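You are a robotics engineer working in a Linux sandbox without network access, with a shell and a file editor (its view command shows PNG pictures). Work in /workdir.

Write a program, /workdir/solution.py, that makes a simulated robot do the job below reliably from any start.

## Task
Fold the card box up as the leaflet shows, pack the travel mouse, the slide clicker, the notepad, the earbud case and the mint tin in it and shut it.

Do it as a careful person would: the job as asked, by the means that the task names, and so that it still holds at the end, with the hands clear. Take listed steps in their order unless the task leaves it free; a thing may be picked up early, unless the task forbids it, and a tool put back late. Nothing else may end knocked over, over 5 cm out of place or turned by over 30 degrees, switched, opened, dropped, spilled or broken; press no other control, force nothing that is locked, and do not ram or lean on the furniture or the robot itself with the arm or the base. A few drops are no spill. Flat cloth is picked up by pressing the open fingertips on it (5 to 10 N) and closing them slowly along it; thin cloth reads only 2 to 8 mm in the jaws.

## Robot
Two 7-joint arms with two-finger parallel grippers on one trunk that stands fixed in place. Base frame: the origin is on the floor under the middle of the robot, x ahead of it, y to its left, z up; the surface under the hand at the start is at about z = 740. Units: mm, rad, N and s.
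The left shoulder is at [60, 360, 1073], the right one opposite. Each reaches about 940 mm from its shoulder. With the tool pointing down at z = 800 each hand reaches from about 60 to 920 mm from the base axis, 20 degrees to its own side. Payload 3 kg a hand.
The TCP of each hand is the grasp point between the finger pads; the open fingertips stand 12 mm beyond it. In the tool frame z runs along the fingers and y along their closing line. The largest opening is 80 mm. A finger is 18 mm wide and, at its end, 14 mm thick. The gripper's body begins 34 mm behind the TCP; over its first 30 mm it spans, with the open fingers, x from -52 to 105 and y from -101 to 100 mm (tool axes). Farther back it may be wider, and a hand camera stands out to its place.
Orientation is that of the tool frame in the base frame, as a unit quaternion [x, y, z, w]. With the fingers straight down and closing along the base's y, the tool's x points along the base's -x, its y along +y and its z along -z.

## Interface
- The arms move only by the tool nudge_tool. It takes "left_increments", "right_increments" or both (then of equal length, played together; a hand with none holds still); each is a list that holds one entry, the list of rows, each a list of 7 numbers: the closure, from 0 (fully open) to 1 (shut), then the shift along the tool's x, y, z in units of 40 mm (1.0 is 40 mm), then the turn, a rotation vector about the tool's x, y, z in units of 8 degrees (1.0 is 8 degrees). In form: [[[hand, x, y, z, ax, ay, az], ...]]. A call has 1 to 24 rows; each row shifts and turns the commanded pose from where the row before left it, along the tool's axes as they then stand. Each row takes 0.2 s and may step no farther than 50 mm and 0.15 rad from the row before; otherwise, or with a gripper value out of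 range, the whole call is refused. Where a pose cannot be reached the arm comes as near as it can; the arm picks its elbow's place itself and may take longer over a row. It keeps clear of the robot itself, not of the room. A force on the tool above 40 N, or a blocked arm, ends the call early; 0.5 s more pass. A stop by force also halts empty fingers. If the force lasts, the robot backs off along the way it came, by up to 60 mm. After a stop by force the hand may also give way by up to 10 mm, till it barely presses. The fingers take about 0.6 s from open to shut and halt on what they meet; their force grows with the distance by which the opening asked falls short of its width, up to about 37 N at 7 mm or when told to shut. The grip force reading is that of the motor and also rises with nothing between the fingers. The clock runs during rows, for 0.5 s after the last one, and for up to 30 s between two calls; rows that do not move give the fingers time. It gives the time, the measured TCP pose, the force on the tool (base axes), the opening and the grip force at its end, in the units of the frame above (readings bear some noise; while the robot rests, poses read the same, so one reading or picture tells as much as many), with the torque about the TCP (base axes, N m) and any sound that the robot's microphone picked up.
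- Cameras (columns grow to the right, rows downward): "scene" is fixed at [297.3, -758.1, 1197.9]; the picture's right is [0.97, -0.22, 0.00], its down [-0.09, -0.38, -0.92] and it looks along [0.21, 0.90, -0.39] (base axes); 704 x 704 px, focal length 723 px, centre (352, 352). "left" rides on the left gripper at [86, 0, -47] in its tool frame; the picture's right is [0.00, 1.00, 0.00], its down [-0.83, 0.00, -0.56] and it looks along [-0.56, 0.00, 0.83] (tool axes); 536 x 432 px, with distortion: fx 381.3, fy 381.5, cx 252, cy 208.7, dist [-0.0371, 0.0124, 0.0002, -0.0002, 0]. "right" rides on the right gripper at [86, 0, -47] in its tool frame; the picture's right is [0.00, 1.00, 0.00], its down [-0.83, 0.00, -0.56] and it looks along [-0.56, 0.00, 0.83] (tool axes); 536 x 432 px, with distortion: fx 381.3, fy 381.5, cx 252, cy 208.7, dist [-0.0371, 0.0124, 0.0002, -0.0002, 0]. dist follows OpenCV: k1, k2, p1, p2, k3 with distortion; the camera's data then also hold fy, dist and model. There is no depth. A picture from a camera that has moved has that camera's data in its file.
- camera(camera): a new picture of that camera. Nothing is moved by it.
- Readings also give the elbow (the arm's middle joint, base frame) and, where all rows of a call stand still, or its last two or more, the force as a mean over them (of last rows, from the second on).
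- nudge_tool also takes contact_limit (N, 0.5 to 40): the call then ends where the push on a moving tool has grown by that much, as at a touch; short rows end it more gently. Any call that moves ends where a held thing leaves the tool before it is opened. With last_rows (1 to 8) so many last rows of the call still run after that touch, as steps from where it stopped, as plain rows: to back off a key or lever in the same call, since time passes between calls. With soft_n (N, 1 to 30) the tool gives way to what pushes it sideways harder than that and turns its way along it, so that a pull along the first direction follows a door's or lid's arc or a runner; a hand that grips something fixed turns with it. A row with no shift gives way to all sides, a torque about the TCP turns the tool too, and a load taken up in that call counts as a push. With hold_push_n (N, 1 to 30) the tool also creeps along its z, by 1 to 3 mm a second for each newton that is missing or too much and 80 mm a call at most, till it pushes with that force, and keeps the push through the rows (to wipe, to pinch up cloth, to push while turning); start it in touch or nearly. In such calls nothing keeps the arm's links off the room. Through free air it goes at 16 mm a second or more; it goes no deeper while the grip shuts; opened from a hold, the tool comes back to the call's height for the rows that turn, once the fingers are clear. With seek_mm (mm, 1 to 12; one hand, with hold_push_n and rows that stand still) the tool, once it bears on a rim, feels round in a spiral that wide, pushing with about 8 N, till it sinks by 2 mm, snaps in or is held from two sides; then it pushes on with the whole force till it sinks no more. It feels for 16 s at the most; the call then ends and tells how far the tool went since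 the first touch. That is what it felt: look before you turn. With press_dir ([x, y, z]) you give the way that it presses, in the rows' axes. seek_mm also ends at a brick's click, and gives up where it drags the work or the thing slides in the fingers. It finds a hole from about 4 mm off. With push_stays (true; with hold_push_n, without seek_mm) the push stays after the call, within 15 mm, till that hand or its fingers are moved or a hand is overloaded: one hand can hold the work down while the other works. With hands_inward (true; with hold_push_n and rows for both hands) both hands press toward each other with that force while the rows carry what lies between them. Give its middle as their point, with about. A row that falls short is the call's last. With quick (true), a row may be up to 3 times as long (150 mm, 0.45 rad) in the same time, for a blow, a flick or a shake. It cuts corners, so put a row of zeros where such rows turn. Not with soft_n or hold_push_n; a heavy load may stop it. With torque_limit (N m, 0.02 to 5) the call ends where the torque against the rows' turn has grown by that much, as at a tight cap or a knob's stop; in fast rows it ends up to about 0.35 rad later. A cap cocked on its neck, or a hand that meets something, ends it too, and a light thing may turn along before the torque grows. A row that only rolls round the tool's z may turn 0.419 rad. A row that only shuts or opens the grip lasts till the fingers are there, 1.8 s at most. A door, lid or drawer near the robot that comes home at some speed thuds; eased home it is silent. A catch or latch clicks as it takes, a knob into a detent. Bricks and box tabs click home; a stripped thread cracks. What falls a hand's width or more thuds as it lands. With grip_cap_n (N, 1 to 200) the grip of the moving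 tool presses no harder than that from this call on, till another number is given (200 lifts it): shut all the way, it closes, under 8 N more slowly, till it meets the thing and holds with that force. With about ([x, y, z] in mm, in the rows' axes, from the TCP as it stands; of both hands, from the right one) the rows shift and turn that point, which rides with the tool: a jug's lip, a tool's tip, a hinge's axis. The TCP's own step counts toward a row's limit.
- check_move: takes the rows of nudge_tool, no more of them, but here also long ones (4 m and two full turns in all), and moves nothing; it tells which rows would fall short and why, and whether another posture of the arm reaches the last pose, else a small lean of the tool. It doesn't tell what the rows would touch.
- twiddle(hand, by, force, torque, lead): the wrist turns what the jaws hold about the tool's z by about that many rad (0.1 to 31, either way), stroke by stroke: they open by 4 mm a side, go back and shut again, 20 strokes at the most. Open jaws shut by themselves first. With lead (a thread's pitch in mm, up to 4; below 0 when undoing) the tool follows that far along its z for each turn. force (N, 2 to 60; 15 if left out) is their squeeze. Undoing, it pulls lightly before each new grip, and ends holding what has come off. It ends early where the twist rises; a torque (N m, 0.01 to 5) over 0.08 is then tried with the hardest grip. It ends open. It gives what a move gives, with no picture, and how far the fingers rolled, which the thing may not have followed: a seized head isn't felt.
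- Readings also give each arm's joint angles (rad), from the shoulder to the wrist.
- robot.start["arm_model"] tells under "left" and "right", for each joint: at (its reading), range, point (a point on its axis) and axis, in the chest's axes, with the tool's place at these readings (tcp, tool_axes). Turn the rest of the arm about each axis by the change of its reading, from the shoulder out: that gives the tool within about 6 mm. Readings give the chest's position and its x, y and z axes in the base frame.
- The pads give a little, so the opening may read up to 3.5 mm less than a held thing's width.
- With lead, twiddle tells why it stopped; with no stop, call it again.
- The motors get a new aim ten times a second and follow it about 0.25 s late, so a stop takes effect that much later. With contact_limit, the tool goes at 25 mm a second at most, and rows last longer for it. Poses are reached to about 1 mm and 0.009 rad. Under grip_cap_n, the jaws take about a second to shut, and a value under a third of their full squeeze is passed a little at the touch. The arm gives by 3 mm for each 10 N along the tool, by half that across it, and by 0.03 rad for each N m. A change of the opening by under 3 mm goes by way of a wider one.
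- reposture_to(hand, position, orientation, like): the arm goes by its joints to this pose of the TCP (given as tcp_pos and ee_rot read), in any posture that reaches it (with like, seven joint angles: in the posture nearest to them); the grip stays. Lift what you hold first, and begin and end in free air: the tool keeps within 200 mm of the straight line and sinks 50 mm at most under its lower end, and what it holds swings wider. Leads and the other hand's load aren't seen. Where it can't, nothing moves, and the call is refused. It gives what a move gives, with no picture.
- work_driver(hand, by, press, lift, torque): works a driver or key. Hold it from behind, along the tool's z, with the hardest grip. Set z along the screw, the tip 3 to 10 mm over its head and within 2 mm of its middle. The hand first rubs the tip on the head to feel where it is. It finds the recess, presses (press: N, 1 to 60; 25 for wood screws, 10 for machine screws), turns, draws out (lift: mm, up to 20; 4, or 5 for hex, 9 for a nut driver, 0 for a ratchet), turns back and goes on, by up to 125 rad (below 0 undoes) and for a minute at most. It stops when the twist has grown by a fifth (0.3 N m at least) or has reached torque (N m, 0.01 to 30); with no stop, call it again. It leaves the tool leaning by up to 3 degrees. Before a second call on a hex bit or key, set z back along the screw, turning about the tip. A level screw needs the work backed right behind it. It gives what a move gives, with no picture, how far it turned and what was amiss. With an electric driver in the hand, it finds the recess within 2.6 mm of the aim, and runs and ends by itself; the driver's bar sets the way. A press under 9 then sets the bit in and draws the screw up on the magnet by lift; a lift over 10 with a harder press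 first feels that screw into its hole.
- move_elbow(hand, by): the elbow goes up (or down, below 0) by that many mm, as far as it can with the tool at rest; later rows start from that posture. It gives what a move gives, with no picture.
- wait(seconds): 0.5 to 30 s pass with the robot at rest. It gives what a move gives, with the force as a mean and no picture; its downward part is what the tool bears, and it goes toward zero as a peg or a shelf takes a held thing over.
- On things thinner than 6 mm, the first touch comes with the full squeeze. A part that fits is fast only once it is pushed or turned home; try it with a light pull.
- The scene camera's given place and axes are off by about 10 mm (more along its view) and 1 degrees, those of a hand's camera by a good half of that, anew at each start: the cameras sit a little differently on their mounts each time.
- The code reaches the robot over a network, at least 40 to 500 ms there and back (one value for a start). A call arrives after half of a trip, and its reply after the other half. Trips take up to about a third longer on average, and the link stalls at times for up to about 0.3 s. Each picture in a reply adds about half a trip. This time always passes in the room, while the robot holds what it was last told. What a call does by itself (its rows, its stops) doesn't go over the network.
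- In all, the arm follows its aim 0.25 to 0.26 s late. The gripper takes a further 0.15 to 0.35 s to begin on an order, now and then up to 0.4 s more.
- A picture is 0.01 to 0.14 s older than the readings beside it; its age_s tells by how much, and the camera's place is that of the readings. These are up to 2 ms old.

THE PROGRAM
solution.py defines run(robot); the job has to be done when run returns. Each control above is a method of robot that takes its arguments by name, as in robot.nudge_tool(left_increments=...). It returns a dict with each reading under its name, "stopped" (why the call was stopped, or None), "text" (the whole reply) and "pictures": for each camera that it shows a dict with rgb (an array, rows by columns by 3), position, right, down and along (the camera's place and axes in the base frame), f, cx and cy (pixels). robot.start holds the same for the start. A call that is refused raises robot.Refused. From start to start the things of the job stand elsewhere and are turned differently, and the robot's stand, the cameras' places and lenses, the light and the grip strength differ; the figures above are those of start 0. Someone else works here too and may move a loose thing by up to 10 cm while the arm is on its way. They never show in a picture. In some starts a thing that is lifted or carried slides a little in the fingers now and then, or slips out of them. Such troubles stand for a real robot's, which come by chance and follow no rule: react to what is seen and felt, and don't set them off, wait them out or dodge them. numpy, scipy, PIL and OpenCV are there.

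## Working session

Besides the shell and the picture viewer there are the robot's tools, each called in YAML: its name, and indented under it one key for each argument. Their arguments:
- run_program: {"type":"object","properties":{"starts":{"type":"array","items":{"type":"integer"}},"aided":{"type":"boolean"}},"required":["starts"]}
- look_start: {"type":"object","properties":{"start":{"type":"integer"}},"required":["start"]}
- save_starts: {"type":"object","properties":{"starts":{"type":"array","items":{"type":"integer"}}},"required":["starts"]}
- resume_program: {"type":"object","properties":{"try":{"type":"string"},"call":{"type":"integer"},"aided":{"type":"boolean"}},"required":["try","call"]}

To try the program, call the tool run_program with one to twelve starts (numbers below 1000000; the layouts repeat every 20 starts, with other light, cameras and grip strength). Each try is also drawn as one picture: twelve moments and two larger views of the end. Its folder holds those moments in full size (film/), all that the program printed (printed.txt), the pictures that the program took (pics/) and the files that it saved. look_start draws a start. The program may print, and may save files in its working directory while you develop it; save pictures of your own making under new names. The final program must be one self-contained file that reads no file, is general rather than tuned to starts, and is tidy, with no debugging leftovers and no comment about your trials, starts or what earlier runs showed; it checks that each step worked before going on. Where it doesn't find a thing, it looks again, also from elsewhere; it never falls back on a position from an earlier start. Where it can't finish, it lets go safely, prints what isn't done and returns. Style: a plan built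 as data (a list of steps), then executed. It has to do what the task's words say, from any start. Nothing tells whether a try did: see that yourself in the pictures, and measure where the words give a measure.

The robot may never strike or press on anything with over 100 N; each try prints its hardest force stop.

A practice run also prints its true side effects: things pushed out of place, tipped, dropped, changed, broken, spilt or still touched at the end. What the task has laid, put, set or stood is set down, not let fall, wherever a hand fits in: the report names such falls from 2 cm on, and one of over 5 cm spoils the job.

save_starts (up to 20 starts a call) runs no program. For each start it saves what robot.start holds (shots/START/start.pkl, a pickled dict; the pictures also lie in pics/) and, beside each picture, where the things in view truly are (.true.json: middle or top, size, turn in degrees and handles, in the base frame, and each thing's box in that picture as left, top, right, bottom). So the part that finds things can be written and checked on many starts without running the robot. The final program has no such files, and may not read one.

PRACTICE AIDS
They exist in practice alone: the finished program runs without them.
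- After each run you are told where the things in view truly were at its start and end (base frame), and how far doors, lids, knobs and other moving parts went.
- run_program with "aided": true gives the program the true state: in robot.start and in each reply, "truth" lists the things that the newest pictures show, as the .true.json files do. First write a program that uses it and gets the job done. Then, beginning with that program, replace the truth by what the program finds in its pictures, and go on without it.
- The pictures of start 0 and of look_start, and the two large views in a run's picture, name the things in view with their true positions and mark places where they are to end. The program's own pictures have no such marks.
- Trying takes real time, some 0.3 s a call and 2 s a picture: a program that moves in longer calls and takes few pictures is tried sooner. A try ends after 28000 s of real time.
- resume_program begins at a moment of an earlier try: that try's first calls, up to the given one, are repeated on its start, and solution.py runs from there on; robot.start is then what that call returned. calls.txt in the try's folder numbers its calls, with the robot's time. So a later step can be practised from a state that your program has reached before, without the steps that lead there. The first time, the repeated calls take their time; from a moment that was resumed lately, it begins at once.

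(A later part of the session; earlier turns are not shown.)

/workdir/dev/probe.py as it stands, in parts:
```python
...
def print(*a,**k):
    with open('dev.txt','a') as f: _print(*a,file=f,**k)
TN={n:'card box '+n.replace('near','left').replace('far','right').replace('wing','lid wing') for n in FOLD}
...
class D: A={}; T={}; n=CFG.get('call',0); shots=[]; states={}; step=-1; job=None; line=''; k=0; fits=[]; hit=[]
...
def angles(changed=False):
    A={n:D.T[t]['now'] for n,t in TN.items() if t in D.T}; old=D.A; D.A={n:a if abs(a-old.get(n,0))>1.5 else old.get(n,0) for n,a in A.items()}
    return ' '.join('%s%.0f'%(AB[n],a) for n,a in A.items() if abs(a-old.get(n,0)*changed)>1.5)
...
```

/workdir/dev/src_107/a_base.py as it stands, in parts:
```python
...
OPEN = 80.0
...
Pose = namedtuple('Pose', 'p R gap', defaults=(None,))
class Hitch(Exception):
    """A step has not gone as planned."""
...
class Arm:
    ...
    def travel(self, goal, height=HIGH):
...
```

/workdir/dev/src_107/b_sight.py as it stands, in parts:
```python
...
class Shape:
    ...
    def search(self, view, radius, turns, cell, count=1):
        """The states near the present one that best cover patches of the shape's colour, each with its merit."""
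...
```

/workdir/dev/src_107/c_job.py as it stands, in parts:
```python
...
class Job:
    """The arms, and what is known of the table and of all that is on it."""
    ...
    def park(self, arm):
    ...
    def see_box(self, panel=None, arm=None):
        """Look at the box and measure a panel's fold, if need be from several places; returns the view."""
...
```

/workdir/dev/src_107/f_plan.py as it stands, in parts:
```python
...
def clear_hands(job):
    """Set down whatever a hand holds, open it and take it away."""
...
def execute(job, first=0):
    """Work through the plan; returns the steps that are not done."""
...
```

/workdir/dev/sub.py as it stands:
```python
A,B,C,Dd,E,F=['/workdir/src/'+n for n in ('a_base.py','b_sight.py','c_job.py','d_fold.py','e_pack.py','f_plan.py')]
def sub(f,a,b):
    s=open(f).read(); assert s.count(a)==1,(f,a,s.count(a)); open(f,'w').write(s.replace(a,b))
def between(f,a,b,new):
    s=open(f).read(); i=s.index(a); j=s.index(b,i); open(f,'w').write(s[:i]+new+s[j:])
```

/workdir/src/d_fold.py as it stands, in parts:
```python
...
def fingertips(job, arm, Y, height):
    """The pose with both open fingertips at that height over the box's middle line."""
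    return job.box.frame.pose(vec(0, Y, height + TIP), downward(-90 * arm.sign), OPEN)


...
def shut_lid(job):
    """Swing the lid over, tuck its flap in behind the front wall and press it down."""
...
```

```bash
cd /workdir && sed -n 365,520p src/d_fold.py && sed -n 60,106p src/c_job.py && sed -n 380,412p src/b_sight.py && cat dev/build.py && cat dev/x.py 2>/dev/null | head -50
```

```text
# ---------------------------------------------------------------- the lid

def pitch(job, station, angle):
    """Take the box to a station by its front wall and tip its lid up; returns the hand's level pose."""
    job.park(job.left)
    hold_wall(job, job.right, 'front wall')
    carry(job, station, job.right)
    level = job.right.aim
    tip(job, job.right, EX, vec(0, -83), angle / 2, angle)
    return level


def lift_lid_flap(job, name):
    """Tip the lid up, take one of its wings or its flap by the edge, and stand it up."""
    station = job.station(110, 145) if name == 'far wing' else job.station(126, 145, 437 if name == 'lid flap' else 525)
    corners = station * (1, 1, 0) + np.array([(98, -83, 0), (95, 280, 0)]) @ job.edge.axes.T
    station[0] -= max(job.leaflet.local(corners)[:, 0].max() + 12, 0)
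    level = pitch(job, station, 8 if name == 'lid flap' else 11)
    make_room(job, name)
    crease = Crease(job.box.frame, name)
    crease.hook(job.left, 25, 34, -20, OPEN)
    job.right.go(level, turn=4, rest=1)
    job.right.grip(70, grip_cap_n=200)
    crease.clasp(job.left)
    job.right.shift(UP * 45)
    stand_flap(job, job.left, name, -20)


def slanted(job, Y, height, tilt):
    """The open fingertips at this place, pointing toward +Y by `tilt`, with the camera on top."""
    along = vec(0, sind(tilt), -cosd(tilt))
    return job.box.frame.pose(vec(0, Y, height) - TIP * along, tool(along, np.sign(tilt) * EY), OPEN)


def behind_lid(job, wall, lid, distance, tilt=60):
    """The open fingertips on the lid's outside, that far from its crease, with the back wall and the lid at these angles."""
    along, inward = vec(0, cosd(wall + lid), sind(wall + lid)), vec(0, -sind(wall + lid), cosd(wall + lid))
    touch = vec(0, 81.3 + 49.2 * cosd(wall), CARD / 2 + 49.2 * sind(wall)) + along * distance - inward * CARD / 2
    upper = vec(0, -cosd(tilt), sind(tilt))
    _, Y, height = touch - FINGER * np.tanh(8 * inward @ upper) * upper
    return slanted(job, Y, height, -tilt)


def lift_back(job):
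    """Get under the lid and raise it with the back wall, so that both stay half up."""
    left, right = job.left, job.right
    level = pitch(job, job.station(max(112, 400 - job.edge.origin[0]), 145), 13)
    left.travel(slanted(job, 345, 100, -60))
    left.go(*(slanted(job, *place, -60) for place in ((345, 33), (262, 33), (262, 48))), step=15)
    right.go(level, turn=4, rest=1)
    left.go(*(behind_lid(job, 0.86 * a, 0.14 * a, np.interp(a, (25, 60), (140, 128))) for a in range(25, 106, 10)),
            step=20, rest=1)
    job.rig.wait(10)
    left.go(*(behind_lid(job, a, 0, 128) for a in (85, 70, 55, 40, 32)), step=20, rest=1)
    left.shift(job.box.frame.axes @ vec(0, 70))
    let_go(right, 36)
    job.box['back wall'] = 40


def on_lid(job, slope, roll, push, distance=3):
    """One fingertip, or with no roll both, on the lid near its crease; the lid is `slope` short of level."""
    along, inward = vec(0, -cosd(slope), sind(slope)), vec(0, -sind(slope), -cosd(slope))
    place = vec(0, 81.3, 50.7 - push) + along * (distance + 47 * sind(roll)) - inward * (TIP + CARD / 2)
    return job.box.frame.pose(place, tool(inward, rot(inward, roll) @ along), OPEN)


def on_flap(job, slope, angle, distance):
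    """The upper edge of the fingertips on the lid's flap, that far from its crease, with the flap at that angle."""
    crease, steep = vec(0, 81.3 - 152.5 * cosd(slope), 50.7 + 152.5 * sind(slope)), angle - slope
    touch = crease - distance * vec(0, cosd(steep), sind(steep)) + CARD / 2 * vec(0, -sind(steep), cosd(steep))
    _, Y, height = touch - FINGER * vec(0, cosd(55), sind(55))
    return slanted(job, Y, height, 55)


def swing_lid(job):
    """Swing the lid over till the back wall stands upright; the right hand keeps the box from sliding."""
    left, right = job.left, job.right
    left.travel(slanted(job, 350, 90, -60))
    right.travel(slanted(job, -120, 36, 55), LOW)
    right.go(slanted(job, -88.5, 36, 55), step=10)
    if job.box['lid'] < 25:
        left.go(behind_lid(job, job.box['back wall'] - 10, 0, 135), step=20)
        left.go(*(behind_lid(job, 0.86 * a, 0.14 * a, np.interp(a, (60, 100), (135, 100))) for a in (45, 60, 75, 90, 100)),
                step=20, rest=2)
        left.go(*(behind_lid(job, 90, lid, 110 - lid, 50) for lid in (20, 30, 40)), step=15, rest=2)
        left.go(on_lid(job, 45, 0, 0, 65), on_lid(job, 42, 20, 0, 35), step=10)
    else:                                       # its crease is bent already and would give first: push at the crease
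        left.go(slanted(job, 190, 42, -60), step=20)
        left.go(*(slanted(job, 84 + 49.2 * cosd(wall), 6 + 49.2 * sind(wall), -60) for wall in (45, 60, 75, 90)),
                step=10, rest=2)
        left.go(on_lid(job, 45, 0, 0), on_lid(job, 42, 20, 0), step=10)
    left.go(on_lid(job, 38, 40, 0), step=10, rest=2)


def shut_lid(job):
    """Swing the lid over, tuck its flap in behind the front wall and press it down."""
    left, right, relief = job.left, job.right, 0.0

    def bearing(slope, push=9):
        """The left hand on the lid; it goes less deep from now on whenever it bears hard."""
        nonlocal relief
        relief += max(np.linalg.norm(left.force) - 26, 0) / 3
        return on_lid(job, slope, 40, push - relief)

    job.see_box('back wall')
    swing_lid(job)
    for slope, push in ((30, 3), (27, 5), (25, 7), (24, 9)):
        left.go(bearing(slope, push), step=4, rest=2)
    right.go(slanted(job, -135, 40, 55), slanted(job, -135, 120, 55), on_flap(job, 22, 0, 42), step=20)
    for slope, angle, distance in ((22, 20, 40), (22, 40, 36), (22, 60, 33), (22, 80, 32), (21, 95, 32), (21, 104, 31),
                                   (18, 105, 26), (15, 105, 20), (12.5, 104, 15)):
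        job.rig.play({left: [bearing(slope + 2)], right: [on_flap(job, slope, angle, distance)]}, step=6, rest=2)
    right.shift(job.box.frame.axes @ vec(0, -30), step=8, rest=2)
    right.shift(job.box.frame.axes @ vec(0, -50, 30))
    for slope in (11, 7, 4):
        left.go(bearing(slope), step=5, rest=3)
    job.rig.wait(3)
    left.shift(UP * 16, step=4)
    left.shift(UP * 100, step=20)
    for name in FOLD:
        job.box[name] = 90


def press_shut(job):
    """Press the lid's front edge down, and then the front wall, so that its tabs sit fully in their slots."""
    arm = job.right
    job.park(job.left)
    arm.travel(fingertips(job, arm, -52, 85))
    arm.go(fingertips(job, arm, -52, 53.5 - 2 * job.hitches), step=4, rest=3, contact_limit=15)
    arm.shift(UP * 12, step=4)
    pin(job, arm, -82, 52.5)
    for _ in range(2):
        arm.press(34, 12)
        job.rig.wait(5)
    arm.shift(UP * 16, step=4)
    arm.shift(UP * 60)
    job.rig.wait(10)
    for name in FOLD:
        job.box[name] = 90
        """The right hand's view down from `eye`; beyond easy reach, a slanting view from nearer by."""
        out = self.right.shoulder[0] + np.sqrt(max(560 ** 2 - (eye[1] - self.right.shoulder[1]) ** 2, 300 ** 2))
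        beyond = max(eye[0] - out, 0)
        return self.view_from(self.right, eye - beyond * EX, 0, 34 - np.degrees(np.arctan2(beyond, eye[2] - self.table)))

    def fit_box(self, view, panel=None):
        """Fit the box to a view, with the fold of the named panel left open; tell whether it was found."""
        box = self.box
        folds = next((group for group in STAGES if panel in group[:2]), (panel,) * bool(panel))
        angles = [FOLD[name] for name in folds]
        spread = np.r_[15, 15, 5, 0, np.full(len(FOLD), 2.0)]
        believed = box.state.copy()
        for widely in (False, True):
            start = box.search(view, 150, np.arange(-40, 41, 4.0), 5.0)[0][1] if widely else believed
            fits = []
            for k, stage in enumerate([believed[angles]] + STAGES.get(folds, [0, 50, 88] * len(folds))):
                box.state = start.copy()
                box.state[angles] = stage
                spread[angles] = 2 if panel == 'lid' and min(stage) > 85 else 25       # a shut lid has no outline of its own
                fit = box.fit([view], spread)
                if fit.share > 0.7 and np.all(fit.doubt[:3] < (1, 1, 0.5)):
                    fits.append((fit.share + 0.03 * (k == 0), box.state))
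            box.state = max(fits, key=lambda pair: pair[0], default=(0, believed.copy()))[1]
            if fits:
                if box['front wall'] > 82:              # it stands so only when the inner wall has locked it
                    box['wall top'] = box['inner wall'] = 90
                return True
        return False

    def see_box(self, panel=None, arm=None):
        """Look at the box and measure a panel's fold, if need be from several places; returns the view."""
        arm, ear = arm or self.left, 'ear' in (panel or '').split()
        self.park(self.other(arm))
        middle = self.box.frame.point([0, 60, 0])
        for offset, heading, tilt in OVERHEAD:
            if arm is self.right:
                offset = offset * (1, -1, 1) - 50 * EY
            view = self.view_from(arm, middle + offset, heading * arm.sign, tilt)
            if self.fit_box(view, None if ear else panel):
                if ear:
                    self.box[panel] = self.box.ear_angle(view, panel)
                elif panel == 'lid' and self.box[panel] > 68:        # its last degrees show only in a low view
                    self.box[panel] = self.box.lid_angle(self.view_from(arm, middle + FROM_BEHIND[0], *FROM_BEHIND[1:]))
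                return view
        raise Hitch('the box is not where or as it should be')

    def is_in_box(self, place):
        return [np.array([(x, y, CARD * ((frame.local(eye)[2] > CARD / 2) == (abs(frame.axes[2, 2]) > 0.75)))
                          for x, y in panel.outline])
                for frame, panel in zip(self.parts(self.state), PANELS.values())]

    def ear_angle(self, view, name):
        """The angle at which an ear's top edge lies on a speckled line, as the cut flutes show."""
        green = view.sharp[..., 1]
        speckle = cv2.GaussianBlur(np.abs(np.log(green / cv2.medianBlur(green, 5))), (0, 0), 1.0)
        top = np.c_[np.linspace(*PANELS[name].outline[-2:], 32)[:24], np.full(24, CARD / 2)]
        state, merits = self.state.copy(), {}
        for angle in range(-20, 130, 2):
            state[FOLD[name]] = angle
            frame = self.parts(state)[list(PANELS).index(name)]
            merits[angle] = np.median(view.sample(speckle, view.project(frame.point(top))))
        return max(merits, key=merits.get)

    def lid_angle(self, view):
        """The angle of a lid that is nearly shut, with every other fold taken as square."""
        shut, fits = Box(0, 0, 0), []
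        spread = np.r_[5, 5, 2, 0, [25 * (name == 'lid') for name in FOLD]]
        for angle in (74, 82, 90):
            shut.state = np.r_[self.state[:4], [angle if name == 'lid' else 90 for name in FOLD]]
            fits.append((shut.fit([view], spread).share, shut['lid']))
        return max(fits)[1]


# ---------------------------------------------------------------- the table

LEAFLET = vec(193, 420, 265)     # its depth, width and height as it leans
MAP_CORNER, MAP_CELLS, MAP_CELL = np.array([120.0, -600.0]), (470, 680), 2.0


def along_lines(steps, slope):
"""build.py [final] [from=RUN:STEP,RUN:STEP] [last=N] [trace=1,2] [retry=1] [extra=file]"""
import sys,glob,pickle,base64,re,os
src=''.join(open(f).read() for f in sorted(glob.glob('/workdir/src/*.py')))
a=dict(x.split('=') if '=' in x else (x,1) for x in sys.argv[1:]); cfg={}
if 'final' not in a:
    if 'from' in a:
        cfg['moments']=[]
        for item in a['from'].split(','):
            r,k=item.split(':'); d='/workdir/runs/'+r
            if not os.path.isdir(d): d=sorted(glob.glob(d+'*'))[-1]
            st=pickle.load(open(d+'/states.pkl','rb'))[int(k)]
            t=float(re.search(r'^%s .* call %d t=(\d+)'%(k,st['call']),open(d+'/dev.txt').read(),re.M).group(1))
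            cfg['moments'].append(dict(state=base64.b64encode(pickle.dumps(st)).decode(),first=int(k),call=st['call'],t=t)); print('resume',d.split('/')[-1],'call',st['call'],'t',t)
    if 'ts' in a:
        for m,t in zip(cfg['moments'],a['ts'].split(',')): m['t']=float(t)
    for k in ('last','retry','below','first','more','fault'):
        if k in a: cfg[k]=int(a[k])
    if 'drops' in a: cfg['drops']=eval(a['drops'])
    for k in ('trace','skip'):
        if k in a: cfg[k]=[int(x) for x in a[k].split(',')]
    src+='\nCFG=%r\n'%cfg+open('/workdir/dev/tail.py').read()
    if 'extra' in a: src+=open(a['extra']).read()
compile(src,'solution.py','exec'); open('/workdir/solution.py','w').write(src)

def extra(job):
    D.step=10; D.A={}
    b=D.T['card box']
    for a in (job.left,job.right): a.aim=Pose(a.pos,a.ori,a.gap)
    job.see_box('front wall'); print(job.box['wall top'], job.box['inner wall'])
    print(execute(job,10))
```

```bash
cd /workdir && ls runs | tail -30 && cat runs/108_start333001/printed.txt | tail -40 && sed -n 525,640p runs/108_start333001/calls.txt | cut -c1-170
```

```text
101_start124
102_start124
103_start128
104_start128
105_start128
106_start124
107_start132
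107_start133
107_start134
107_start135
107_start136
107_start137
107_start138
107_start139
107_start140
107_start141
107_start144
107_start148
108_start142
108_start143
108_start145
108_start146
108_start147
108_start149
108_start150
108_start151
108_start20017
108_start333001
108_start5155
108_start777778
raise the near side: the near side is not between the fingers
pack the mint tin: the mint tin has slipped from the jaws
shut the lid: the lid stands at only 53 degrees
press the lid and the front home: stopped in row 15 (right hand): the force on the tool passed its limit at 40 N (the readings are from after the stop); the commanded pose is now the measured one
press the lid and the front home: stopped in row 15 (right hand): the force on the tool passed its limit at 40 N (the readings are from after the stop); the commanded pose is now the measured one
press the lid and the front home: stopped in row 2 (right hand): the force on the tool passed its limit at 40 N (the readings are from after the stop); the commanded pose is now the measured one
press the lid and the front home: stopped in row 2 (right hand): the force on the tool passed its limit at 40 N (the readings are from after the stop); the commanded pose is now the measured one
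press the lid and the front home: stopped in row 2 (right hand): the force on the tool passed its limit at 40 N (the readings are from after the stop); the commanded pose is now the measured one
press the lid and the front home: stopped in row 2 (right hand): the force on the tool passed its limit at 40 N (the readings are from after the stop); the commanded pose is now the measured one
press the lid and the front home: stopped in row 2 (right hand): the force on the tool passed its limit at 40 N (the readings are from after the stop); the commanded pose is now the measured one
Not done: press the lid and the front home
525 1074.1 s nudge_tool
526 1074.2 s camera
527 1076.4 s nudge_tool
528 1079.4 s nudge_tool
529 1080.3 s reposture_to
530 1080.4 s camera
531 1084.5 s nudge_tool
532 1088.5 s nudge_tool
533 1090.0 s nudge_tool
534 1091.6 s nudge_tool
535 1095.6 s nudge_tool
536 1097.7 s nudge_tool
537 1099.1 s nudge_tool
538 1100.8 s nudge_tool
539 1102.2 s nudge_tool
540 1103.6 s nudge_tool
541 1104.9 s nudge_tool
542 1106.1 s nudge_tool
543 1108.6 s nudge_tool
544 1110.2 s nudge_tool
545 1111.8 s nudge_tool
546 1113.5 s nudge_tool
547 1114.9 s nudge_tool
548 1116.4 s nudge_tool
549 1117.7 s nudge_tool
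550 1118.9 s nudge_tool
551 1120.2 s nudge_tool
552 1121.4 s nudge_tool
553 1123.2 s nudge_tool
554 1124.3 s nudge_tool
555 1125.7 s nudge_tool
556 1127.1 s nudge_tool
557 1128.6 s nudge_tool
558 1132.2 s wait
559 1133.7 s nudge_tool
560 1135.3 s nudge_tool
561 1139.6 s nudge_tool
562 1142.1 s nudge_tool
563 1144.2 s reposture_to
564 1144.4 s camera
565 1146.4 s wait
566 1150.0 s nudge_tool
567 1153.6 s nudge_tool
568 1155.2 s reposture_to
569 1155.3 s camera
570 1156.6 s nudge_tool
571 1157.5 s reposture_to
572 1157.6 s camera
573 1161.6 s nudge_tool
574 1165.9 s nudge_tool
575 1167.3 s nudge_tool
576 1169.7 s nudge_tool
577 1173.6 s nudge_tool
578 1175.2 s nudge_tool
579 1176.9 s nudge_tool
580 1178.3 s nudge_tool
581 1179.5 s nudge_tool
582 1180.8 s nudge_tool
583 1182.0 s nudge_tool
584 1184.5 s nudge_tool
585 1186.1 s nudge_tool
586 1187.7 s nudge_tool
587 1189.4 s nudge_tool
588 1190.8 s nudge_tool
589 1192.2 s nudge_tool
590 1193.5 s nudge_tool
591 1194.7 s nudge_tool
592 1196.0 s nudge_tool
593 1197.2 s nudge_tool
594 1199.0 s nudge_tool
595 1200.8 s nudge_tool
596 1202.3 s nudge_tool
597 1203.7 s nudge_tool
598 1205.1 s nudge_tool
599 1208.8 s wait
600 1210.2 s nudge_tool
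601 1211.9 s nudge_tool
602 1216.5 s nudge_tool
603 1218.9 s nudge_tool
604 1221.0 s reposture_to
605 1221.1 s camera
606 1225.4 s nudge_tool
607 1225.6 s camera
608 1228.8 s nudge_tool
609 1232.7 s nudge_tool
610 1234.3 s wait
611 1236.1 s nudge_tool
612 1239.8 s nudge_tool
613 1242.7 s nudge_tool
614 1243.8 s reposture_to
615 1243.9 s camera
616 1248.0 s nudge_tool
617 1248.2 s camera
618 1251.4 s nudge_tool
619 1255.3 s nudge_tool
620 1257.0 s wait
621 1258.8 s nudge_tool
622 1262.2 s nudge_tool
623 1265.6 s nudge_tool
624 1266.8 s reposture_to
625 1266.9 s camera
626 1271.2 s nudge_tool
627 1271.3 s camera
628 1274.7 s nudge_tool
629 1278.3 s nudge_tool
630 1279.7 s nudge_tool
631 1281.7 s nudge_tool
632 1282.8 s nudge_tool
633 1284.5 s wait
634 1286.3 s nudge_tool
635 1289.8 s nudge_tool
636 1292.6 s nudge_tool
637 1294.5 s reposture_to
638 1294.7 s camera
639 1299.1 s nudge_tool
640 1299.3 s camera
```

```bash
cd /workdir && cat dev/tail.py && sed -n 128,200p src/a_base.py && grep -l "press the lid" runs/*/printed.txt | tr '\n' ' '; grep -h "press the lid" runs/10[78]*/printed.txt | sort | uniq -c; sed -n 20,36p src/b_sight.py; ls runs/108_start333001 runs/108_start333001/pics | tail -30
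```

```text
# ======== DEV
import pickle, base64, time, traceback
np.set_printoptions(precision=1, suppress=True, linewidth=220)
_print=print
def print(*a,**k):
    with open('dev.txt','a') as f: _print(*a,file=f,**k)
TN={n:'card box '+n.replace('near','left').replace('far','right').replace('wing','lid wing') for n in FOLD}
AB={n:''.join(w[0] for w in n.split()).replace('fw','FW' if n=='front wall' else 'fw') for n in FOLD}
def _dump(o):
    if isinstance(o,(Lens,Frame,Shape)): return ('@',type(o).__name__,_dump(o.__dict__))
    if isinstance(o,dict): return {k:_dump(v) for k,v in o.items()}
    if type(o) is list: return [_dump(v) for v in o]
    return o
def _load(o):
    if type(o) is tuple and len(o)==3 and isinstance(o[0],str) and o[0]=='@':
        x=object.__new__(globals()[o[1]]); x.__dict__.update(_load(o[2]))
        if isinstance(x,Solid) and len(x.state)==4: x.state=np.r_[x.state,0,0]
        return x
    if isinstance(o,dict): return {k:_load(v) for k,v in o.items()}
    if type(o) is list: return [_load(v) for v in o]
    return o
class D: A={}; T={}; n=CFG.get('call',0); shots=[]; states={}; step=-1; job=None; line=''; k=0; fits=[]; hit=[]
def _note(r):
    for t in r.get('truth') or []: D.T[t['name']]=t
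def _state(job): return pickle.loads(pickle.dumps(dict(job=_dump({k:v for k,v in job.__dict__.items() if k not in ('rig','left','right','blank_views')}),aims=[tuple(a.aim) for a in (job.left,job.right)],call=D.n,T=dict(D.T))))
def angles(changed=False):
    A={n:D.T[t]['now'] for n,t in TN.items() if t in D.T}; old=D.A; D.A={n:a if abs(a-old.get(n,0))>1.5 else old.get(n,0) for n,a in A.items()}
    return ' '.join('%s%.0f'%(AB[n],a) for n,a in A.items() if abs(a-old.get(n,0)*changed)>1.5)
def where(): 
    f=[x for x in traceback.extract_stack() if x.name not in ('_call','call','play','go','shift','grip','where','travel','press','_fit','fit_box')]
    return '%s:%d'%(f[-1].name,f[-1].lineno)
def tr(tag=''):
    job=D.job; b=D.T.get('card box'); F=job.box.frame; f=lambda v:','.join('%.0f'%x for x in v)
    if D.step>=22 and b:
        w,l,lf=(D.T[TN[n]]['now'] for n in ('back wall','lid','lid flap')); u=lambda a:np.array([cosd(a),sind(a)])
        c=np.array([81.3,1.5])+49.2*u(w)+152.5*u(w+l); tag+=' s%.0f crease(%s) tip(%s)'%(180-w-l,f(c),f(c+41*u(w+l+lf)))
    print('    .',D.n,tag,*(['box',f([*F.local(np.array(b['centre'])),b['yaw']-job.box.state[2],b['tilt']])] if b else []),angles(True),*['%s(%s F%s g%.0f)'%(a.side[0].upper(),f(F.local(a.pos)),f(F.axes.T@a.force),a.gap) for a in (job.left,job.right) if a.pos[2]<job.table+200])
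_call0=Rig.call
def _call(s,control,**k):
    D.n+=1
    try: r=_call0(s,control,**k)
    except Hitch as e: print('   !',D.n,where(),str(e)[:150]); raise
    _note(r); t=r['text']
    if control!='camera': open('log.txt','a').write('%d %d %.0f %s %s | %s | %s\n'%(D.step,D.n,s.last['t'],control[:6],where(),*(' '.join([str(a.pos.round().tolist()),str(a.reading('joint angles').round(1).tolist()),'F'+str(a.force.round().tolist()),'g%.1f'%a.gap]).replace('.0,',',').replace('.0]',']').replace(', ',',') for a in (s.left,s.right))))
    x=re.findall(r'out of reach.*?(\(row.*)',t)+re.findall('heard: .*',t)
    if (r['stopped'] and not ('contact_limit' in k and 'changed by' in r['stopped'])) or x: print('   !',D.n,where(),(r['stopped'] or '')[11:75],*[y[:90] for y in x])
    if D.step in CFG.get('trace',()) and control=='nudge_tool' and min(a.pos[2] for a in (s.left,s.right) if a.side+'_increments' in k)<D.job.table+CFG.get('below',110): tr(where())
    if D.n==CFG.get('fault'): raise Hitch('injected')
    return r
Rig.call=_call
_view0=Job.view
def _view(s,arm):
    v=_view0(s,arm); pic=dict(v.camera); pic['png']=cv2.imencode('.png',pic.pop('rgb'))[1]
    D.shots.append(dict(tag='%d/%d %s'%(D.step,D.n,arm.side[0]),side=arm.side,pic=pic,hands=[(a.pos,a.ori,a.gap) for a in (arm,s.other(arm))],truth=dict(D.T),state=_state(s)['job'])); return v
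Job.view=_view
_sfit0=Shape.fit
def _sfit(s,*a,**k):
    f=_sfit0(s,*a,**k)
    if isinstance(s,Box): D.fit=f; D.fits.append(f.share)
    return f
Shape.fit=_sfit
_fit0=Job.fit_box
def _fit(s,view,panel=None):
    before=s.box.state.copy(); D.fits=[]; ok=_fit0(s,view,panel); b=D.T.get('card box'); st=s.box.state; sh=[f for f in D.fits]
    err=st[:3]-[*b['centre'][:2],b['yaw']] if b else np.zeros(3); n=panel
    print('  see#%d'%(len(D.shots)-1),'' if ok else 'FAILED',*['%.2f'%x for x in sh],'moved',(st[:3]-before[:3]).round().astype(int),*(['ERR',err] if np.abs(err).max()>2 else []),*(['%s=%.0f'%(AB[n],s.box[n]),'(%.0f)'%D.T[TN[n]]['now'] if TN[n] in D.T else ''] if n else []),'|',angles(True)); return ok
Job.fit_box=_fit
_st0=see_thing
def see_thing(job,name,view):
    s=job.things[name]; b=s.state.copy(); ok=_st0(job,name,view); t=D.T.get(name); inb=job.is_in_box(s.frame.origin)
    if not ok or name not in job.packed or t and np.abs(s.state[:2]-t['centre'][:2]).max()>3:
        print('  thing#%d'%(len(D.shots)-1),name,'' if ok else 'FAILED','%.2f'%D.share,'moved',(s.state-b)[:3],*(['err',s.state[:2]-t['centre'][:2],'tilt',t['tilt'],'z',t['centre'][2]] if t else []),*(['in box',job.box.frame.local(s.frame.origin)[:2]] if inb else []))
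    return ok
_se0=Solid.settle
def _se(s,*a,**k): D.share=_se0(s,*a,**k); return D.share
Solid.settle=_se
_dc0=draw_clear
def draw_clear(job,name):
    b=job.things[name].state.copy(); _dc0(job,name); print('  drawn clear',name,(job.things[name].state-b)[:2])
_at0=attempt
class Done(BaseException): pass
def attempt(job,step):
    k=PLAN.index(step); D.step=k
    if not job.hitches: D.states[k]=_state(job)
    if k>CFG.get('last',99): raise Done
    print(k,step.title,'call',D.n,'t=%.0f'%job.rig.last['t'],*(['box',job.box.state[:3].round().astype(int)] if job.box else []))
    try: _at0(job,step)
    except Hitch as e:
        D.hit.append(k); print('HITCH',D.n,[(f.name,f.lineno) for f in traceback.extract_tb(e.__traceback__)][2:5]); job.box and tr()
        if not CFG.get('retry',1): print(e); raise Done
        raise
    except Exception: _print('BUG',traceback.format_exc()[-700:]); raise Done
    if k==0: print('  table %.1f edge %.1f'%(job.table,job.edge.origin[0]),job.edge.axes[1,0].round(3),'leaf',job.leaflet.origin[:2],'rolls',len(job.rolls),'fit %.2f'%D.fit.share,'things err',max([np.abs(s.state[:2]-D.T[n]['centre'][:2]).max().round(1) for n,s in job.things.items() if n in D.T]+[0]))
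def run(robot):
    job=D.job=Job(robot); _note(robot.start); t0=time.time()
    if CFG.get('moments'):
        m=min(CFG['moments'],key=lambda m:abs(m['t']-robot.start['t'])); CFG.update({**m,'first':CFG.get('first',m['first'])}); D.n=m['call']
        if 'more' in CFG: CFG['last']=CFG['first']+CFG['more']
        st=pickle.loads(base64.b64decode(CFG['state'])); job.__dict__.update(_load(st['job'])); D.T={**st['T'],**D.T}
        job.left.aim,job.right.aim=(Pose(*a) for a in st['aims'])
    try:
        if 'extra' in globals(): extra(job)
        else:
            undone=execute(job,CFG.get('first',0)); clear_hands(job); print('UNDONE',[s.title for s in undone[:1]]); D.line='UNDONE %s'%[s.title for s in undone[:1]]
    except Done: pass
    except Exception: _print(traceback.format_exc()[-700:])
    print('end t=%.0f real %.0f table %.1f'%(job.rig.last['t'],time.time()-t0,job.table),angles())
    _print(D.line,'step',D.step,'hitches',D.hit)
    pickle.dump(D.shots,open('shots.pkl','wb')); pickle.dump(D.states,open('states.pkl','wb'))


# ---------------------------------------------------------------- arms

class Rig:
    """The robot and its newest readings."""

    def __init__(self, robot):
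        self.robot, self.last, self.sounds = robot, robot.start, []
        self.left, self.right = Arm(self, 'left'), Arm(self, 'right')

    def call(self, control, **arguments):
        try:
            reply = getattr(self.robot, control)(**arguments)
        except self.robot.Refused as refusal:
            raise Hitch(f'{control} was refused: {refusal}') from None
        self.last = {**self.last, **reply}
        self.sounds += re.findall(r'heard: (.*)', reply['text'])
        return reply

    def wait(self, seconds):
        self.call('wait', seconds=seconds)

    def play(self, ways, step=45.0, turn=8.0, rest=0, resumes=4, jams=0, laden=False, **options):
        """Take each arm through its poses, all in time; tell whether a touch, or the loss of its load, ended the move.

        The move goes on after as many stops by force on a moving hand as `jams` allows.
        """
        tracks = {arm: [] for arm in ways}
        for poses in zip(*ways.values()):
            starts = [track[-1] if track else arm.aim for arm, track in tracks.items()]
            spins = [rotvec(a.R.T @ b.R) for a, b in zip(starts, poses)]
            count = int(np.ceil(max(max(1, np.linalg.norm(b.p - a.p) / step, np.degrees(np.linalg.norm(spin)) / turn)
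                                    for a, b, spin in zip(starts, poses, spins))))
            for track, a, b, spin in zip(tracks.values(), starts, poses, spins):
                track += [Pose(a.p + (b.p - a.p) * u, a.R @ from_rotvec(spin * u), a.gap if b.gap is None else b.gap)
                          for u in np.arange(1, count + 1) / count]
        for track in tracks.values():
            track += [track[-1]] * rest
        for first in range(0, len(track), 24):
            parts = {arm: track[first:first + 24] for arm, track in tracks.items()}
            pushes = {arm: arm.force[2] for arm in (self.left, self.right) if arm not in ways}
            reply = self.call('nudge_tool', **options,
                              **{arm.side + '_increments': [arm.rows(part)] for arm, part in parts.items()})
            for arm, part in parts.items():
                arm.aim = part[-1]
            stopped, short = reply['stopped'], re.search(r'out of reach.*?row (\d+)', reply['text'])
            if not stopped and not short:
                continue
            idle = pushes if stopped else {}
            for arm in (*ways, *idle):
                arm.sync()
            if stopped and 'left the tool' in stopped:
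                if laden:
                    return True
            elif stopped and not any(f'{arm.side} hand' in stopped for arm in idle):
                if 'contact_limit' in options:
                    return True
                if not jams:
                    raise Hitch(stopped)
                jams -= 1
            row = first + int((re.search(r'row (\d+)', stopped) if stopped else short).group(1))
            if not resumes or row >= len(track) and not stopped:
                if max(np.linalg.norm(arm.pos - track[-1].p) for arm, track in tracks.items()) > 4:
                    raise OutOfReach('a pose is out of reach')
                return False
            for arm, push in idle.items():          # a stop takes the push off a hand that holds the work down
                if push > 6:
                    arm.press(min(push, 24), 12)
            remainder = {arm: track[min(row, len(track) - 1):] for arm, track in tracks.items()}
            return self.play(remainder, step, turn, 0, resumes - 1, jams, laden, **options)
        return False

runs/074_start18/printed.txt runs/080_start21/printed.txt runs/080_start33/printed.txt runs/091_start124/printed.txt runs/091_start128/printed.txt runs/108_start333001/printed.txt       1 Not done: press the lid and the front home
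      2 press the lid and the front home: stopped in row 15 (right hand): the force on the tool passed its limit at 40 N (the readings are from after the stop); the commanded pose is now the measured one
      5 press the lid and the front home: stopped in row 2 (right hand): the force on the tool passed its limit at 40 N (the readings are from after the stop); the commanded pose is now the measured one
class Lens:
    """What is learnt about a hand's camera: how it sits on its mount, and how it shows grey."""

    def __init__(self):
        self.mount = np.zeros(6)        # turn (degrees) and shift, in the camera's axes
        self.grey = None

    def learn_grey(self, rgb):
        pixels = cv2.blur(rgb, (5, 5))[::4, ::4].reshape(-1, 3)
        pixels = pixels[(pixels[:, 1] > np.median(pixels[:, 1])) & (pixels.max(1) < 245)]
        tints = np.log(pixels / pixels[:, 1:2])
        tint = vec(0.02, 0, -0.12)
        for radius in (0.2, 0.15, 0.12, 0.1, 0.08):
            near = np.linalg.norm(tints - tint, axis=1) < radius
            tint = np.median(tints[near], 0) if near.any() else tint
        self.grey = np.exp(tint).astype(np.float32)

632_left.json
632_left.png
666_left.json
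666_left.png
668_left.json
668_left.png
677_left.json
677_left.png
679_left.json
679_left.png
687_left.json
687_left.png
689_left.json
689_left.png
700_left.json
700_left.png
702_left.json
702_left.png
714_left.json
714_left.png
716_left.json
716_left.png
727_left.json
727_left.png
729_left.json
729_left.png
741_left.json
741_left.png
743_left.json
743_left.png
```

```bash
cd /workdir && for r in 074_start18 080_start21 080_start33 091_start124 091_start128; do echo $r; grep "lid" runs/$r/printed.txt | cut -c1-140 | uniq -c | head -5; done; python3 - <<'E'
import glob,re
for f in sorted(glob.glob('runs/0[789]*/log.txt')+glob.glob('runs/1*/log.txt')):
    L=[l for l in open(f) if l.startswith('23 ') and 'press_shut' in l]
    d=open(f.replace('log.txt','dev.txt')).read()
    m=re.findall(r'table (\d+\.\d)',d)
    if len(L)>2 and m:
        t=float(m[-1]); out=[]
        for l in L[:4]:
            r=l.split('|')[2]; z=float(re.search(r'\[[-\d]+,[-\d]+,([-\d]+)\]',r).group(1)); F=re.search(r'F\[[-\d]+,[-\d]+,([-\d]+)\]',r)
            out.append('%s %.0f F%s'%(re.search(r'press_shut:\d+',l).group(0)[-2:],z-t-12,F and F.group(1)))
        print(f[5:-8],out)
E
sed -n 1,28p src/d_fold.py; cat runs/108_start333001/pics/607_left.json | head -c 600; ls runs/108_start333001
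```

```text
074_start18
      1 UNDONE ['press the lid and the front home'] step 23 hitches [22, 23, 23, 23]
080_start21
      1 UNDONE ['press the lid and the front home'] step 23 hitches [23, 23, 23, 23, 23]
080_start33
      1 UNDONE ['press the lid and the front home'] step 23 hitches [14, 17, 23, 23, 23, 23, 23]
091_start124
      1 Not done: raise the far wing; set the far wing square; raise the near wing; set the near wing square; raise the flap of the lid; raise the b
091_start128
      1 Not done: roll the inner wall in; raise the far wing; set the far wing square; raise the near wing; set the near wing square; raise the flap
074_start15 ['56 87 F0', '57 48 F-1', '58 61 F0', '61 52 F29']
074_start18 ['56 84 F-0', '57 49 F0', '58 61 F-1', '61 52 F26']
074_start4 ['56 85 F0', '57 50 F-0', '58 62 F0', '61 52 F27']
075_start15 ['55 87 F-0', '56 48 F-1', '57 60 F0', '60 52 F28']
079_start15 ['58 88 F-1', '59 52 F0', '60 64 F0', '63 52 F29']
080_start21 ['58 87 F-1', '59 54 F-0', '60 67 F-0', '63 52 F27']
080_start25 ['58 87 F0', '59 79 F4', '60 90 F-0', '63 52 F28']
080_start29 ['58 86 F-1', '59 54 F0', '60 66 F1', '63 52 F28']
080_start30 ['58 85 F-0', '59 54 F1', '60 65 F1', '63 52 F25']
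080_start31 ['58 85 F0', '59 54 F1', '60 66 F0', '63 52 F27']
080_start33 ['58 86 F1', '59 54 F0', '60 66 F-0', '63 52 F28']
080_start34 ['58 86 F1', '59 53 F1', '60 65 F0', '63 52 F26']
080_start39 ['58 84 F-0', '59 55 F2', '60 67 F-0', '63 52 F28']
080_start42 ['58 84 F0', '59 54 F0', '60 65 F0', '63 52 F28']
080_start52 ['58 86 F1', '59 54 F0', '60 66 F-1', '63 52 F23']
081_start20 ['65 88 F1', '66 54 F-0', '67 66 F-0', '70 52 F29']
081_start23 ['65 83 F-1', '66 55 F0', '67 67 F-1', '70 52 F25']
081_start24 ['65 85 F1', '66 54 F1', '67 65 F0', '70 52 F26']
081_start26 ['65 85 F0', '66 54 F-0', '67 67 F-0', '70 52 F24']
081_start27 ['65 86 F-0', '66 53 F0', '67 65 F0', '70 52 F25']
081_start28 ['65 86 F-0', '66 54 F0', '67 66 F0', '70 52 F26']
081_start36 ['65 85 F-0', '66 55 F-0', '67 66 F0', '70 52 F30']
081_start37 ['65 87 F-0', '66 54 F1', '67 65 F-0', '70 52 F24']
081_start38 ['65 84 F0', '66 55 F0', '67 68 F-0', '70 52 F25']
081_start41 ['65 86 F0', '66 53 F1', '67 65 F0', '70 52 F30']
081_start49 ['65 85 F-0', '66 54 F1', '67 65 F0', '70 52 F24']
082_start35 ['65 85 F-0', '66 54 F0', '67 65 F-1', '70 52 F28']
082_start40 ['65 85 F1', '66 56 F0', '67 67 F-0', '70 52 F26']
082_start43 ['65 86 F0', '66 55 F1', '67 66 F-0', '70 52 F28']
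082_start45 ['65 88 F1', '66 53 F-0', '67 66 F0', '70 52 F27']
082_start47 ['65 85 F0', '66 55 F1', '67 66 F0', '70 52 F25']
082_start55 ['65 86 F-1', '66 53 F0', '67 64 F1', '70 52 F27']
082_start56 ['65 89 F1', '66 51 F1', '67 62 F-0', '70 52 F25']
082_start59 ['65 87 F-0', '66 55 F1', '67 66 F-0', '70 52 F27']
082_start72 ['65 84 F0', '66 54 F-0', '67 67 F-1', '70 52 F26']
084_start44 ['99 86 F-0', '00 53 F0', '01 65 F0', '04 52 F27']
084_start48 ['99 85 F-0', '00 53 F-0', '01 66 F0', '04 52 F30']
084_start51 ['99 85 F1', '00 54 F1', '01 66 F0', '04 52 F28']
084_start53 ['99 85 F1', '00 54 F1', '01 65 F-0', '04 52 F24']
084_start54 ['99 85 F-1', '00 56 F-0', '01 68 F0', '04 52 F26']
084_start61 ['99 88 F-0', '00 52 F-0', '01 63 F-0', '04 52 F24']
084_start66 ['99 85 F-1', '00 54 F0', '01 66 F-0', '04 52 F25']
088_start45 ['26 82 F1', '27 55 F0', '28 68 F0', '31 52 F27']
088_start47 ['26 83 F1', '27 55 F2', '28 66 F1', '31 52 F28']
088_start57 ['26 84 F0', '27 56 F-1', '28 67 F-1', '31 52 F29']
088_start62 ['26 86 F1', '27 54 F2', '28 66 F0', '31 52 F24']
088_start72 ['26 84 F1', '27 56 F0', '28 67 F0', '31 52 F25']
089_start58 ['30 86 F-1', '31 55 F1', '32 66 F0', '35 52 F28']
089_start60 ['30 85 F0', '31 54 F1', '32 67 F1', '35 52 F30']
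089_start65 ['30 83 F-0', '31 55 F-0', '32 67 F-0', '35 52 F29']
089_start67 ['30 85 F-0', '31 53 F0', '32 65 F-0', '35 52 F26']
089_start69 ['30 87 F-0', '31 53 F1', '32 65 F1', '35 52 F29']


# ---------------------------------------------------------------- moving the box

def fingertips(job, arm, Y, height):
    """The pose with both open fingertips at that height over the box's middle line."""
    return job.box.frame.pose(vec(0, Y, height + TIP), downward(-90 * arm.sign), OPEN)


@contextmanager
def held_down(job, arm, first_pose, Y, height=CARD, force=11):
    """Take an arm to its first pose, while the other holds the box down with its open fingertips."""
    holder = job.other(arm)
    for hand in (job.left, job.right):
        hand.travel(first_pose if hand is arm else fingertips(job, holder, Y, height + 25), LOW)
    pin(job, holder, Y, height, force)
    yield
    holder.shift(UP * 45)


def pin(job, arm, Y, height=CARD, force=24):
    """Bring the open fingertips down on the card."""
    arm.go(fingertips(job, arm, Y, height + 3))
    arm.go(fingertips(job, arm, Y, height - 5.5), step=2.5, rest=2)
    arm.press(force, 10)
    if arm.force[2] < 4:
        raise Hitch('the fingertips have not met the card')

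calls.txt
film
film.png
pics
printed.txt
solution.pycat: runs/108_start333001/pics/607_left.json: No such file or directory
```

```bash
cd /workdir && python3 - <<'E'
exec(open('/workdir/dev/sub.py').read())
sub(Dd,'''    arm = job.right
    job.park(job.left)
    arm.travel(fingertips(job, arm, -52, 85))
''','''    arm = job.right
    if job.hitches and job.box['lid'] < 83:         # it has not given way: its flap rests on the front wall
        shut_lid(job)
        job.see_box('lid')
        if job.box['lid'] < 74:
            raise Hitch('the lid has sprung back')
    job.park(job.left)
    arm.travel(fingertips(job, arm, -52, 85))
''')
E
cat > dev/x.py <<'E'

_sb=Job.see_box
def _true_box(s):
    b=D.T['card box']; s.box.state[:3]=[*b['centre'][:2],b['yaw']]
    for n in ('back wall','lid','lid flap'):
        if TN[n] in D.T: s.box[n]=D.T[TN[n]]['now']
def _see(s,panel=None,arm=None):
    try: v=_sb(s,panel,arm)
    except Hitch as e: v=None; print('see failed',e)
    print('   vision lid %.0f back %.0f'%(s.box['lid'],s.box['back wall'])); _true_box(s); return v
Job.see_box=_see
def extra(job):
    D.step=23; D.A={}; D.n=607
    for a in (job.left,job.right): a.aim=Pose(a.pos,a.ori,OPEN)
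    _true_box(job); print(job.box.state[:4], angles())
    print(execute(job,23)); clear_hands(job)
E
python3 dev/build.py from=081_start41:23 trace=22,23 below=160 extra=dev/x.py
```

```text
resume 081_start41 call 529 t 1055.0
```

resume_program:
  try: "108_start333001"
  call: 607
  aided: true

```text
start 333001: the program ran to its end; ended at 1387 s after 72 calls; force stops 1, the hardest at 40 N; side effects: none; picture: runs/109_start333001/film.png
truly, at the start (base frame, mm): card box middle [503.0, 71.0, 741.0], turned -2.0 degrees; travel mouse middle [437.0, -222.0, 754.0], turned 96.0 degrees; card box inside top [503.0, 72.0, 743.0], turned -2.0 degrees; slide clicker middle [481.0, -319.0, 749.0], turned -73.0 degrees; notepad middle [589.0, -280.0, 750.0], turned -7.0 degrees; earbud case middle [548.0, -168.0, 751.0], turned 71.0 degrees; mint tin middle [671.0, -349.0, 749.0], turned -72.0 degrees; black bag roll middle [500.0, -475.0, 822.0], turned -90.0 degrees; box leaflet middle [785.0, -15.0, 873.0], turned -90.0 degrees; green bag roll middle [595.0, -475.0, 822.0], turned -90.0 degrees; blue bag roll middle [405.0, -475.0, 822.0], turned -90.0 degrees; card box right side middle [624.0, 66.0, 741.0], turned to 0.0 degrees (shut 90.0, open 0.0); card box right front ear middle [620.0, -41.0, 741.0], turned to -0.0 degrees (shut 90.0, open 0.0); card box right back ear middle [628.0, 172.0, 741.0], turned to 0.0 degrees (shut 90.0, open 0.0); rod middle [500.0, -564.0, 760.0], turned -90.0 degrees; card box front wall middle [499.0, -36.0, 741.0], turned to -0.0 degrees (shut 90.0, open 0.0)
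truly, at the end (base frame, mm): card box middle [422.0, 3.0, 741.0], turned -2.0 degrees; blue bag roll middle [405.0, -475.0, 822.0], turned -90.0 degrees; card box wall top middle [419.0, -76.0, 791.0], turned to 89.1 degrees (shut 90.0, open 0.0); black bag roll middle [500.0, -475.0, 822.0], turned -90.0 degrees; card box front wall middle [419.0, -79.0, 766.0], turned to 89.5 degrees (shut 90.0, open 0.0); card box inner wall middle [419.0, -72.0, 767.0], turned to 91.4 degrees (shut 90.0, open 0.0); card box lid flap middle [420.0, -68.0, 770.0], turned to 85.5 degrees (shut 90.0, open 0.0); green bag roll middle [595.0, -475.0, 822.0], turned -90.0 degrees; card box lid middle [423.0, 10.0, 790.0], turned to 92.8 degrees (shut 90.0, open 0.0); card box left lid wing middle [330.0, 10.0, 771.0], turned to 89.2 degrees (shut 90.0, open 0.0); card box left side middle [326.0, 7.0, 766.0], turned to 89.3 degrees (shut 90.0, open 0.0); card box right side middle [519.0, -1.0, 766.0], turned to 89.3 degrees (shut 90.0, open 0.0); rod middle [500.0, -564.0, 760.0], turned -90.0 degrees; card box left back ear middle [356.0, 84.0, 766.0], turned to 89.4 degrees (shut 90.0, open 0.0); rod middle [500.0, -604.0, 760.0], turned -90.0 degrees; card box back wall middle [426.0, 85.0, 766.0], turned to 87.4 degrees (shut 90.0, open 0.0)
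truly, parts that move: card box right side turns from 90 (shut) to 0 (open) degrees: 0 at the start, 0 to 147.5 on the way, 89.3 at the end; card box right front ear turns from 90 (shut) to 0 (open) degrees: -0 at the start, -26.5 to 148.6 on the way, 89.6 at the end; card box right back ear turns from 90 (shut) to 0 (open) degrees: 0 at the start, -26.8 to 147.9 on the way, 89.4 at the end; card box front wall turns from 90 (shut) to 0 (open) degrees: -0 at the start, -1.8 to 92.1 on the way, 89.5 at the end; card box wall top turns from 90 (shut) to 0 (open) degrees: -0 at the start, -0.2 to 89.1 on the way, 89.1 at the end; card box back wall turns from 90 (shut) to 0 (open) degrees: -0 at the start, -2.5 to 90.5 on the way, 87.4 at the end; card box inner wall turns from 90 (shut) to 0 (open) degrees: -0 at the start, -0 to 122.4 on the way, 91.4 at the end; card box right lid wing turns from 90 (shut) to 0 (open) degrees: 0 at the start, 0 to 155.8 on the way, 89.2 at the end
 step 23 hitches [23]
```

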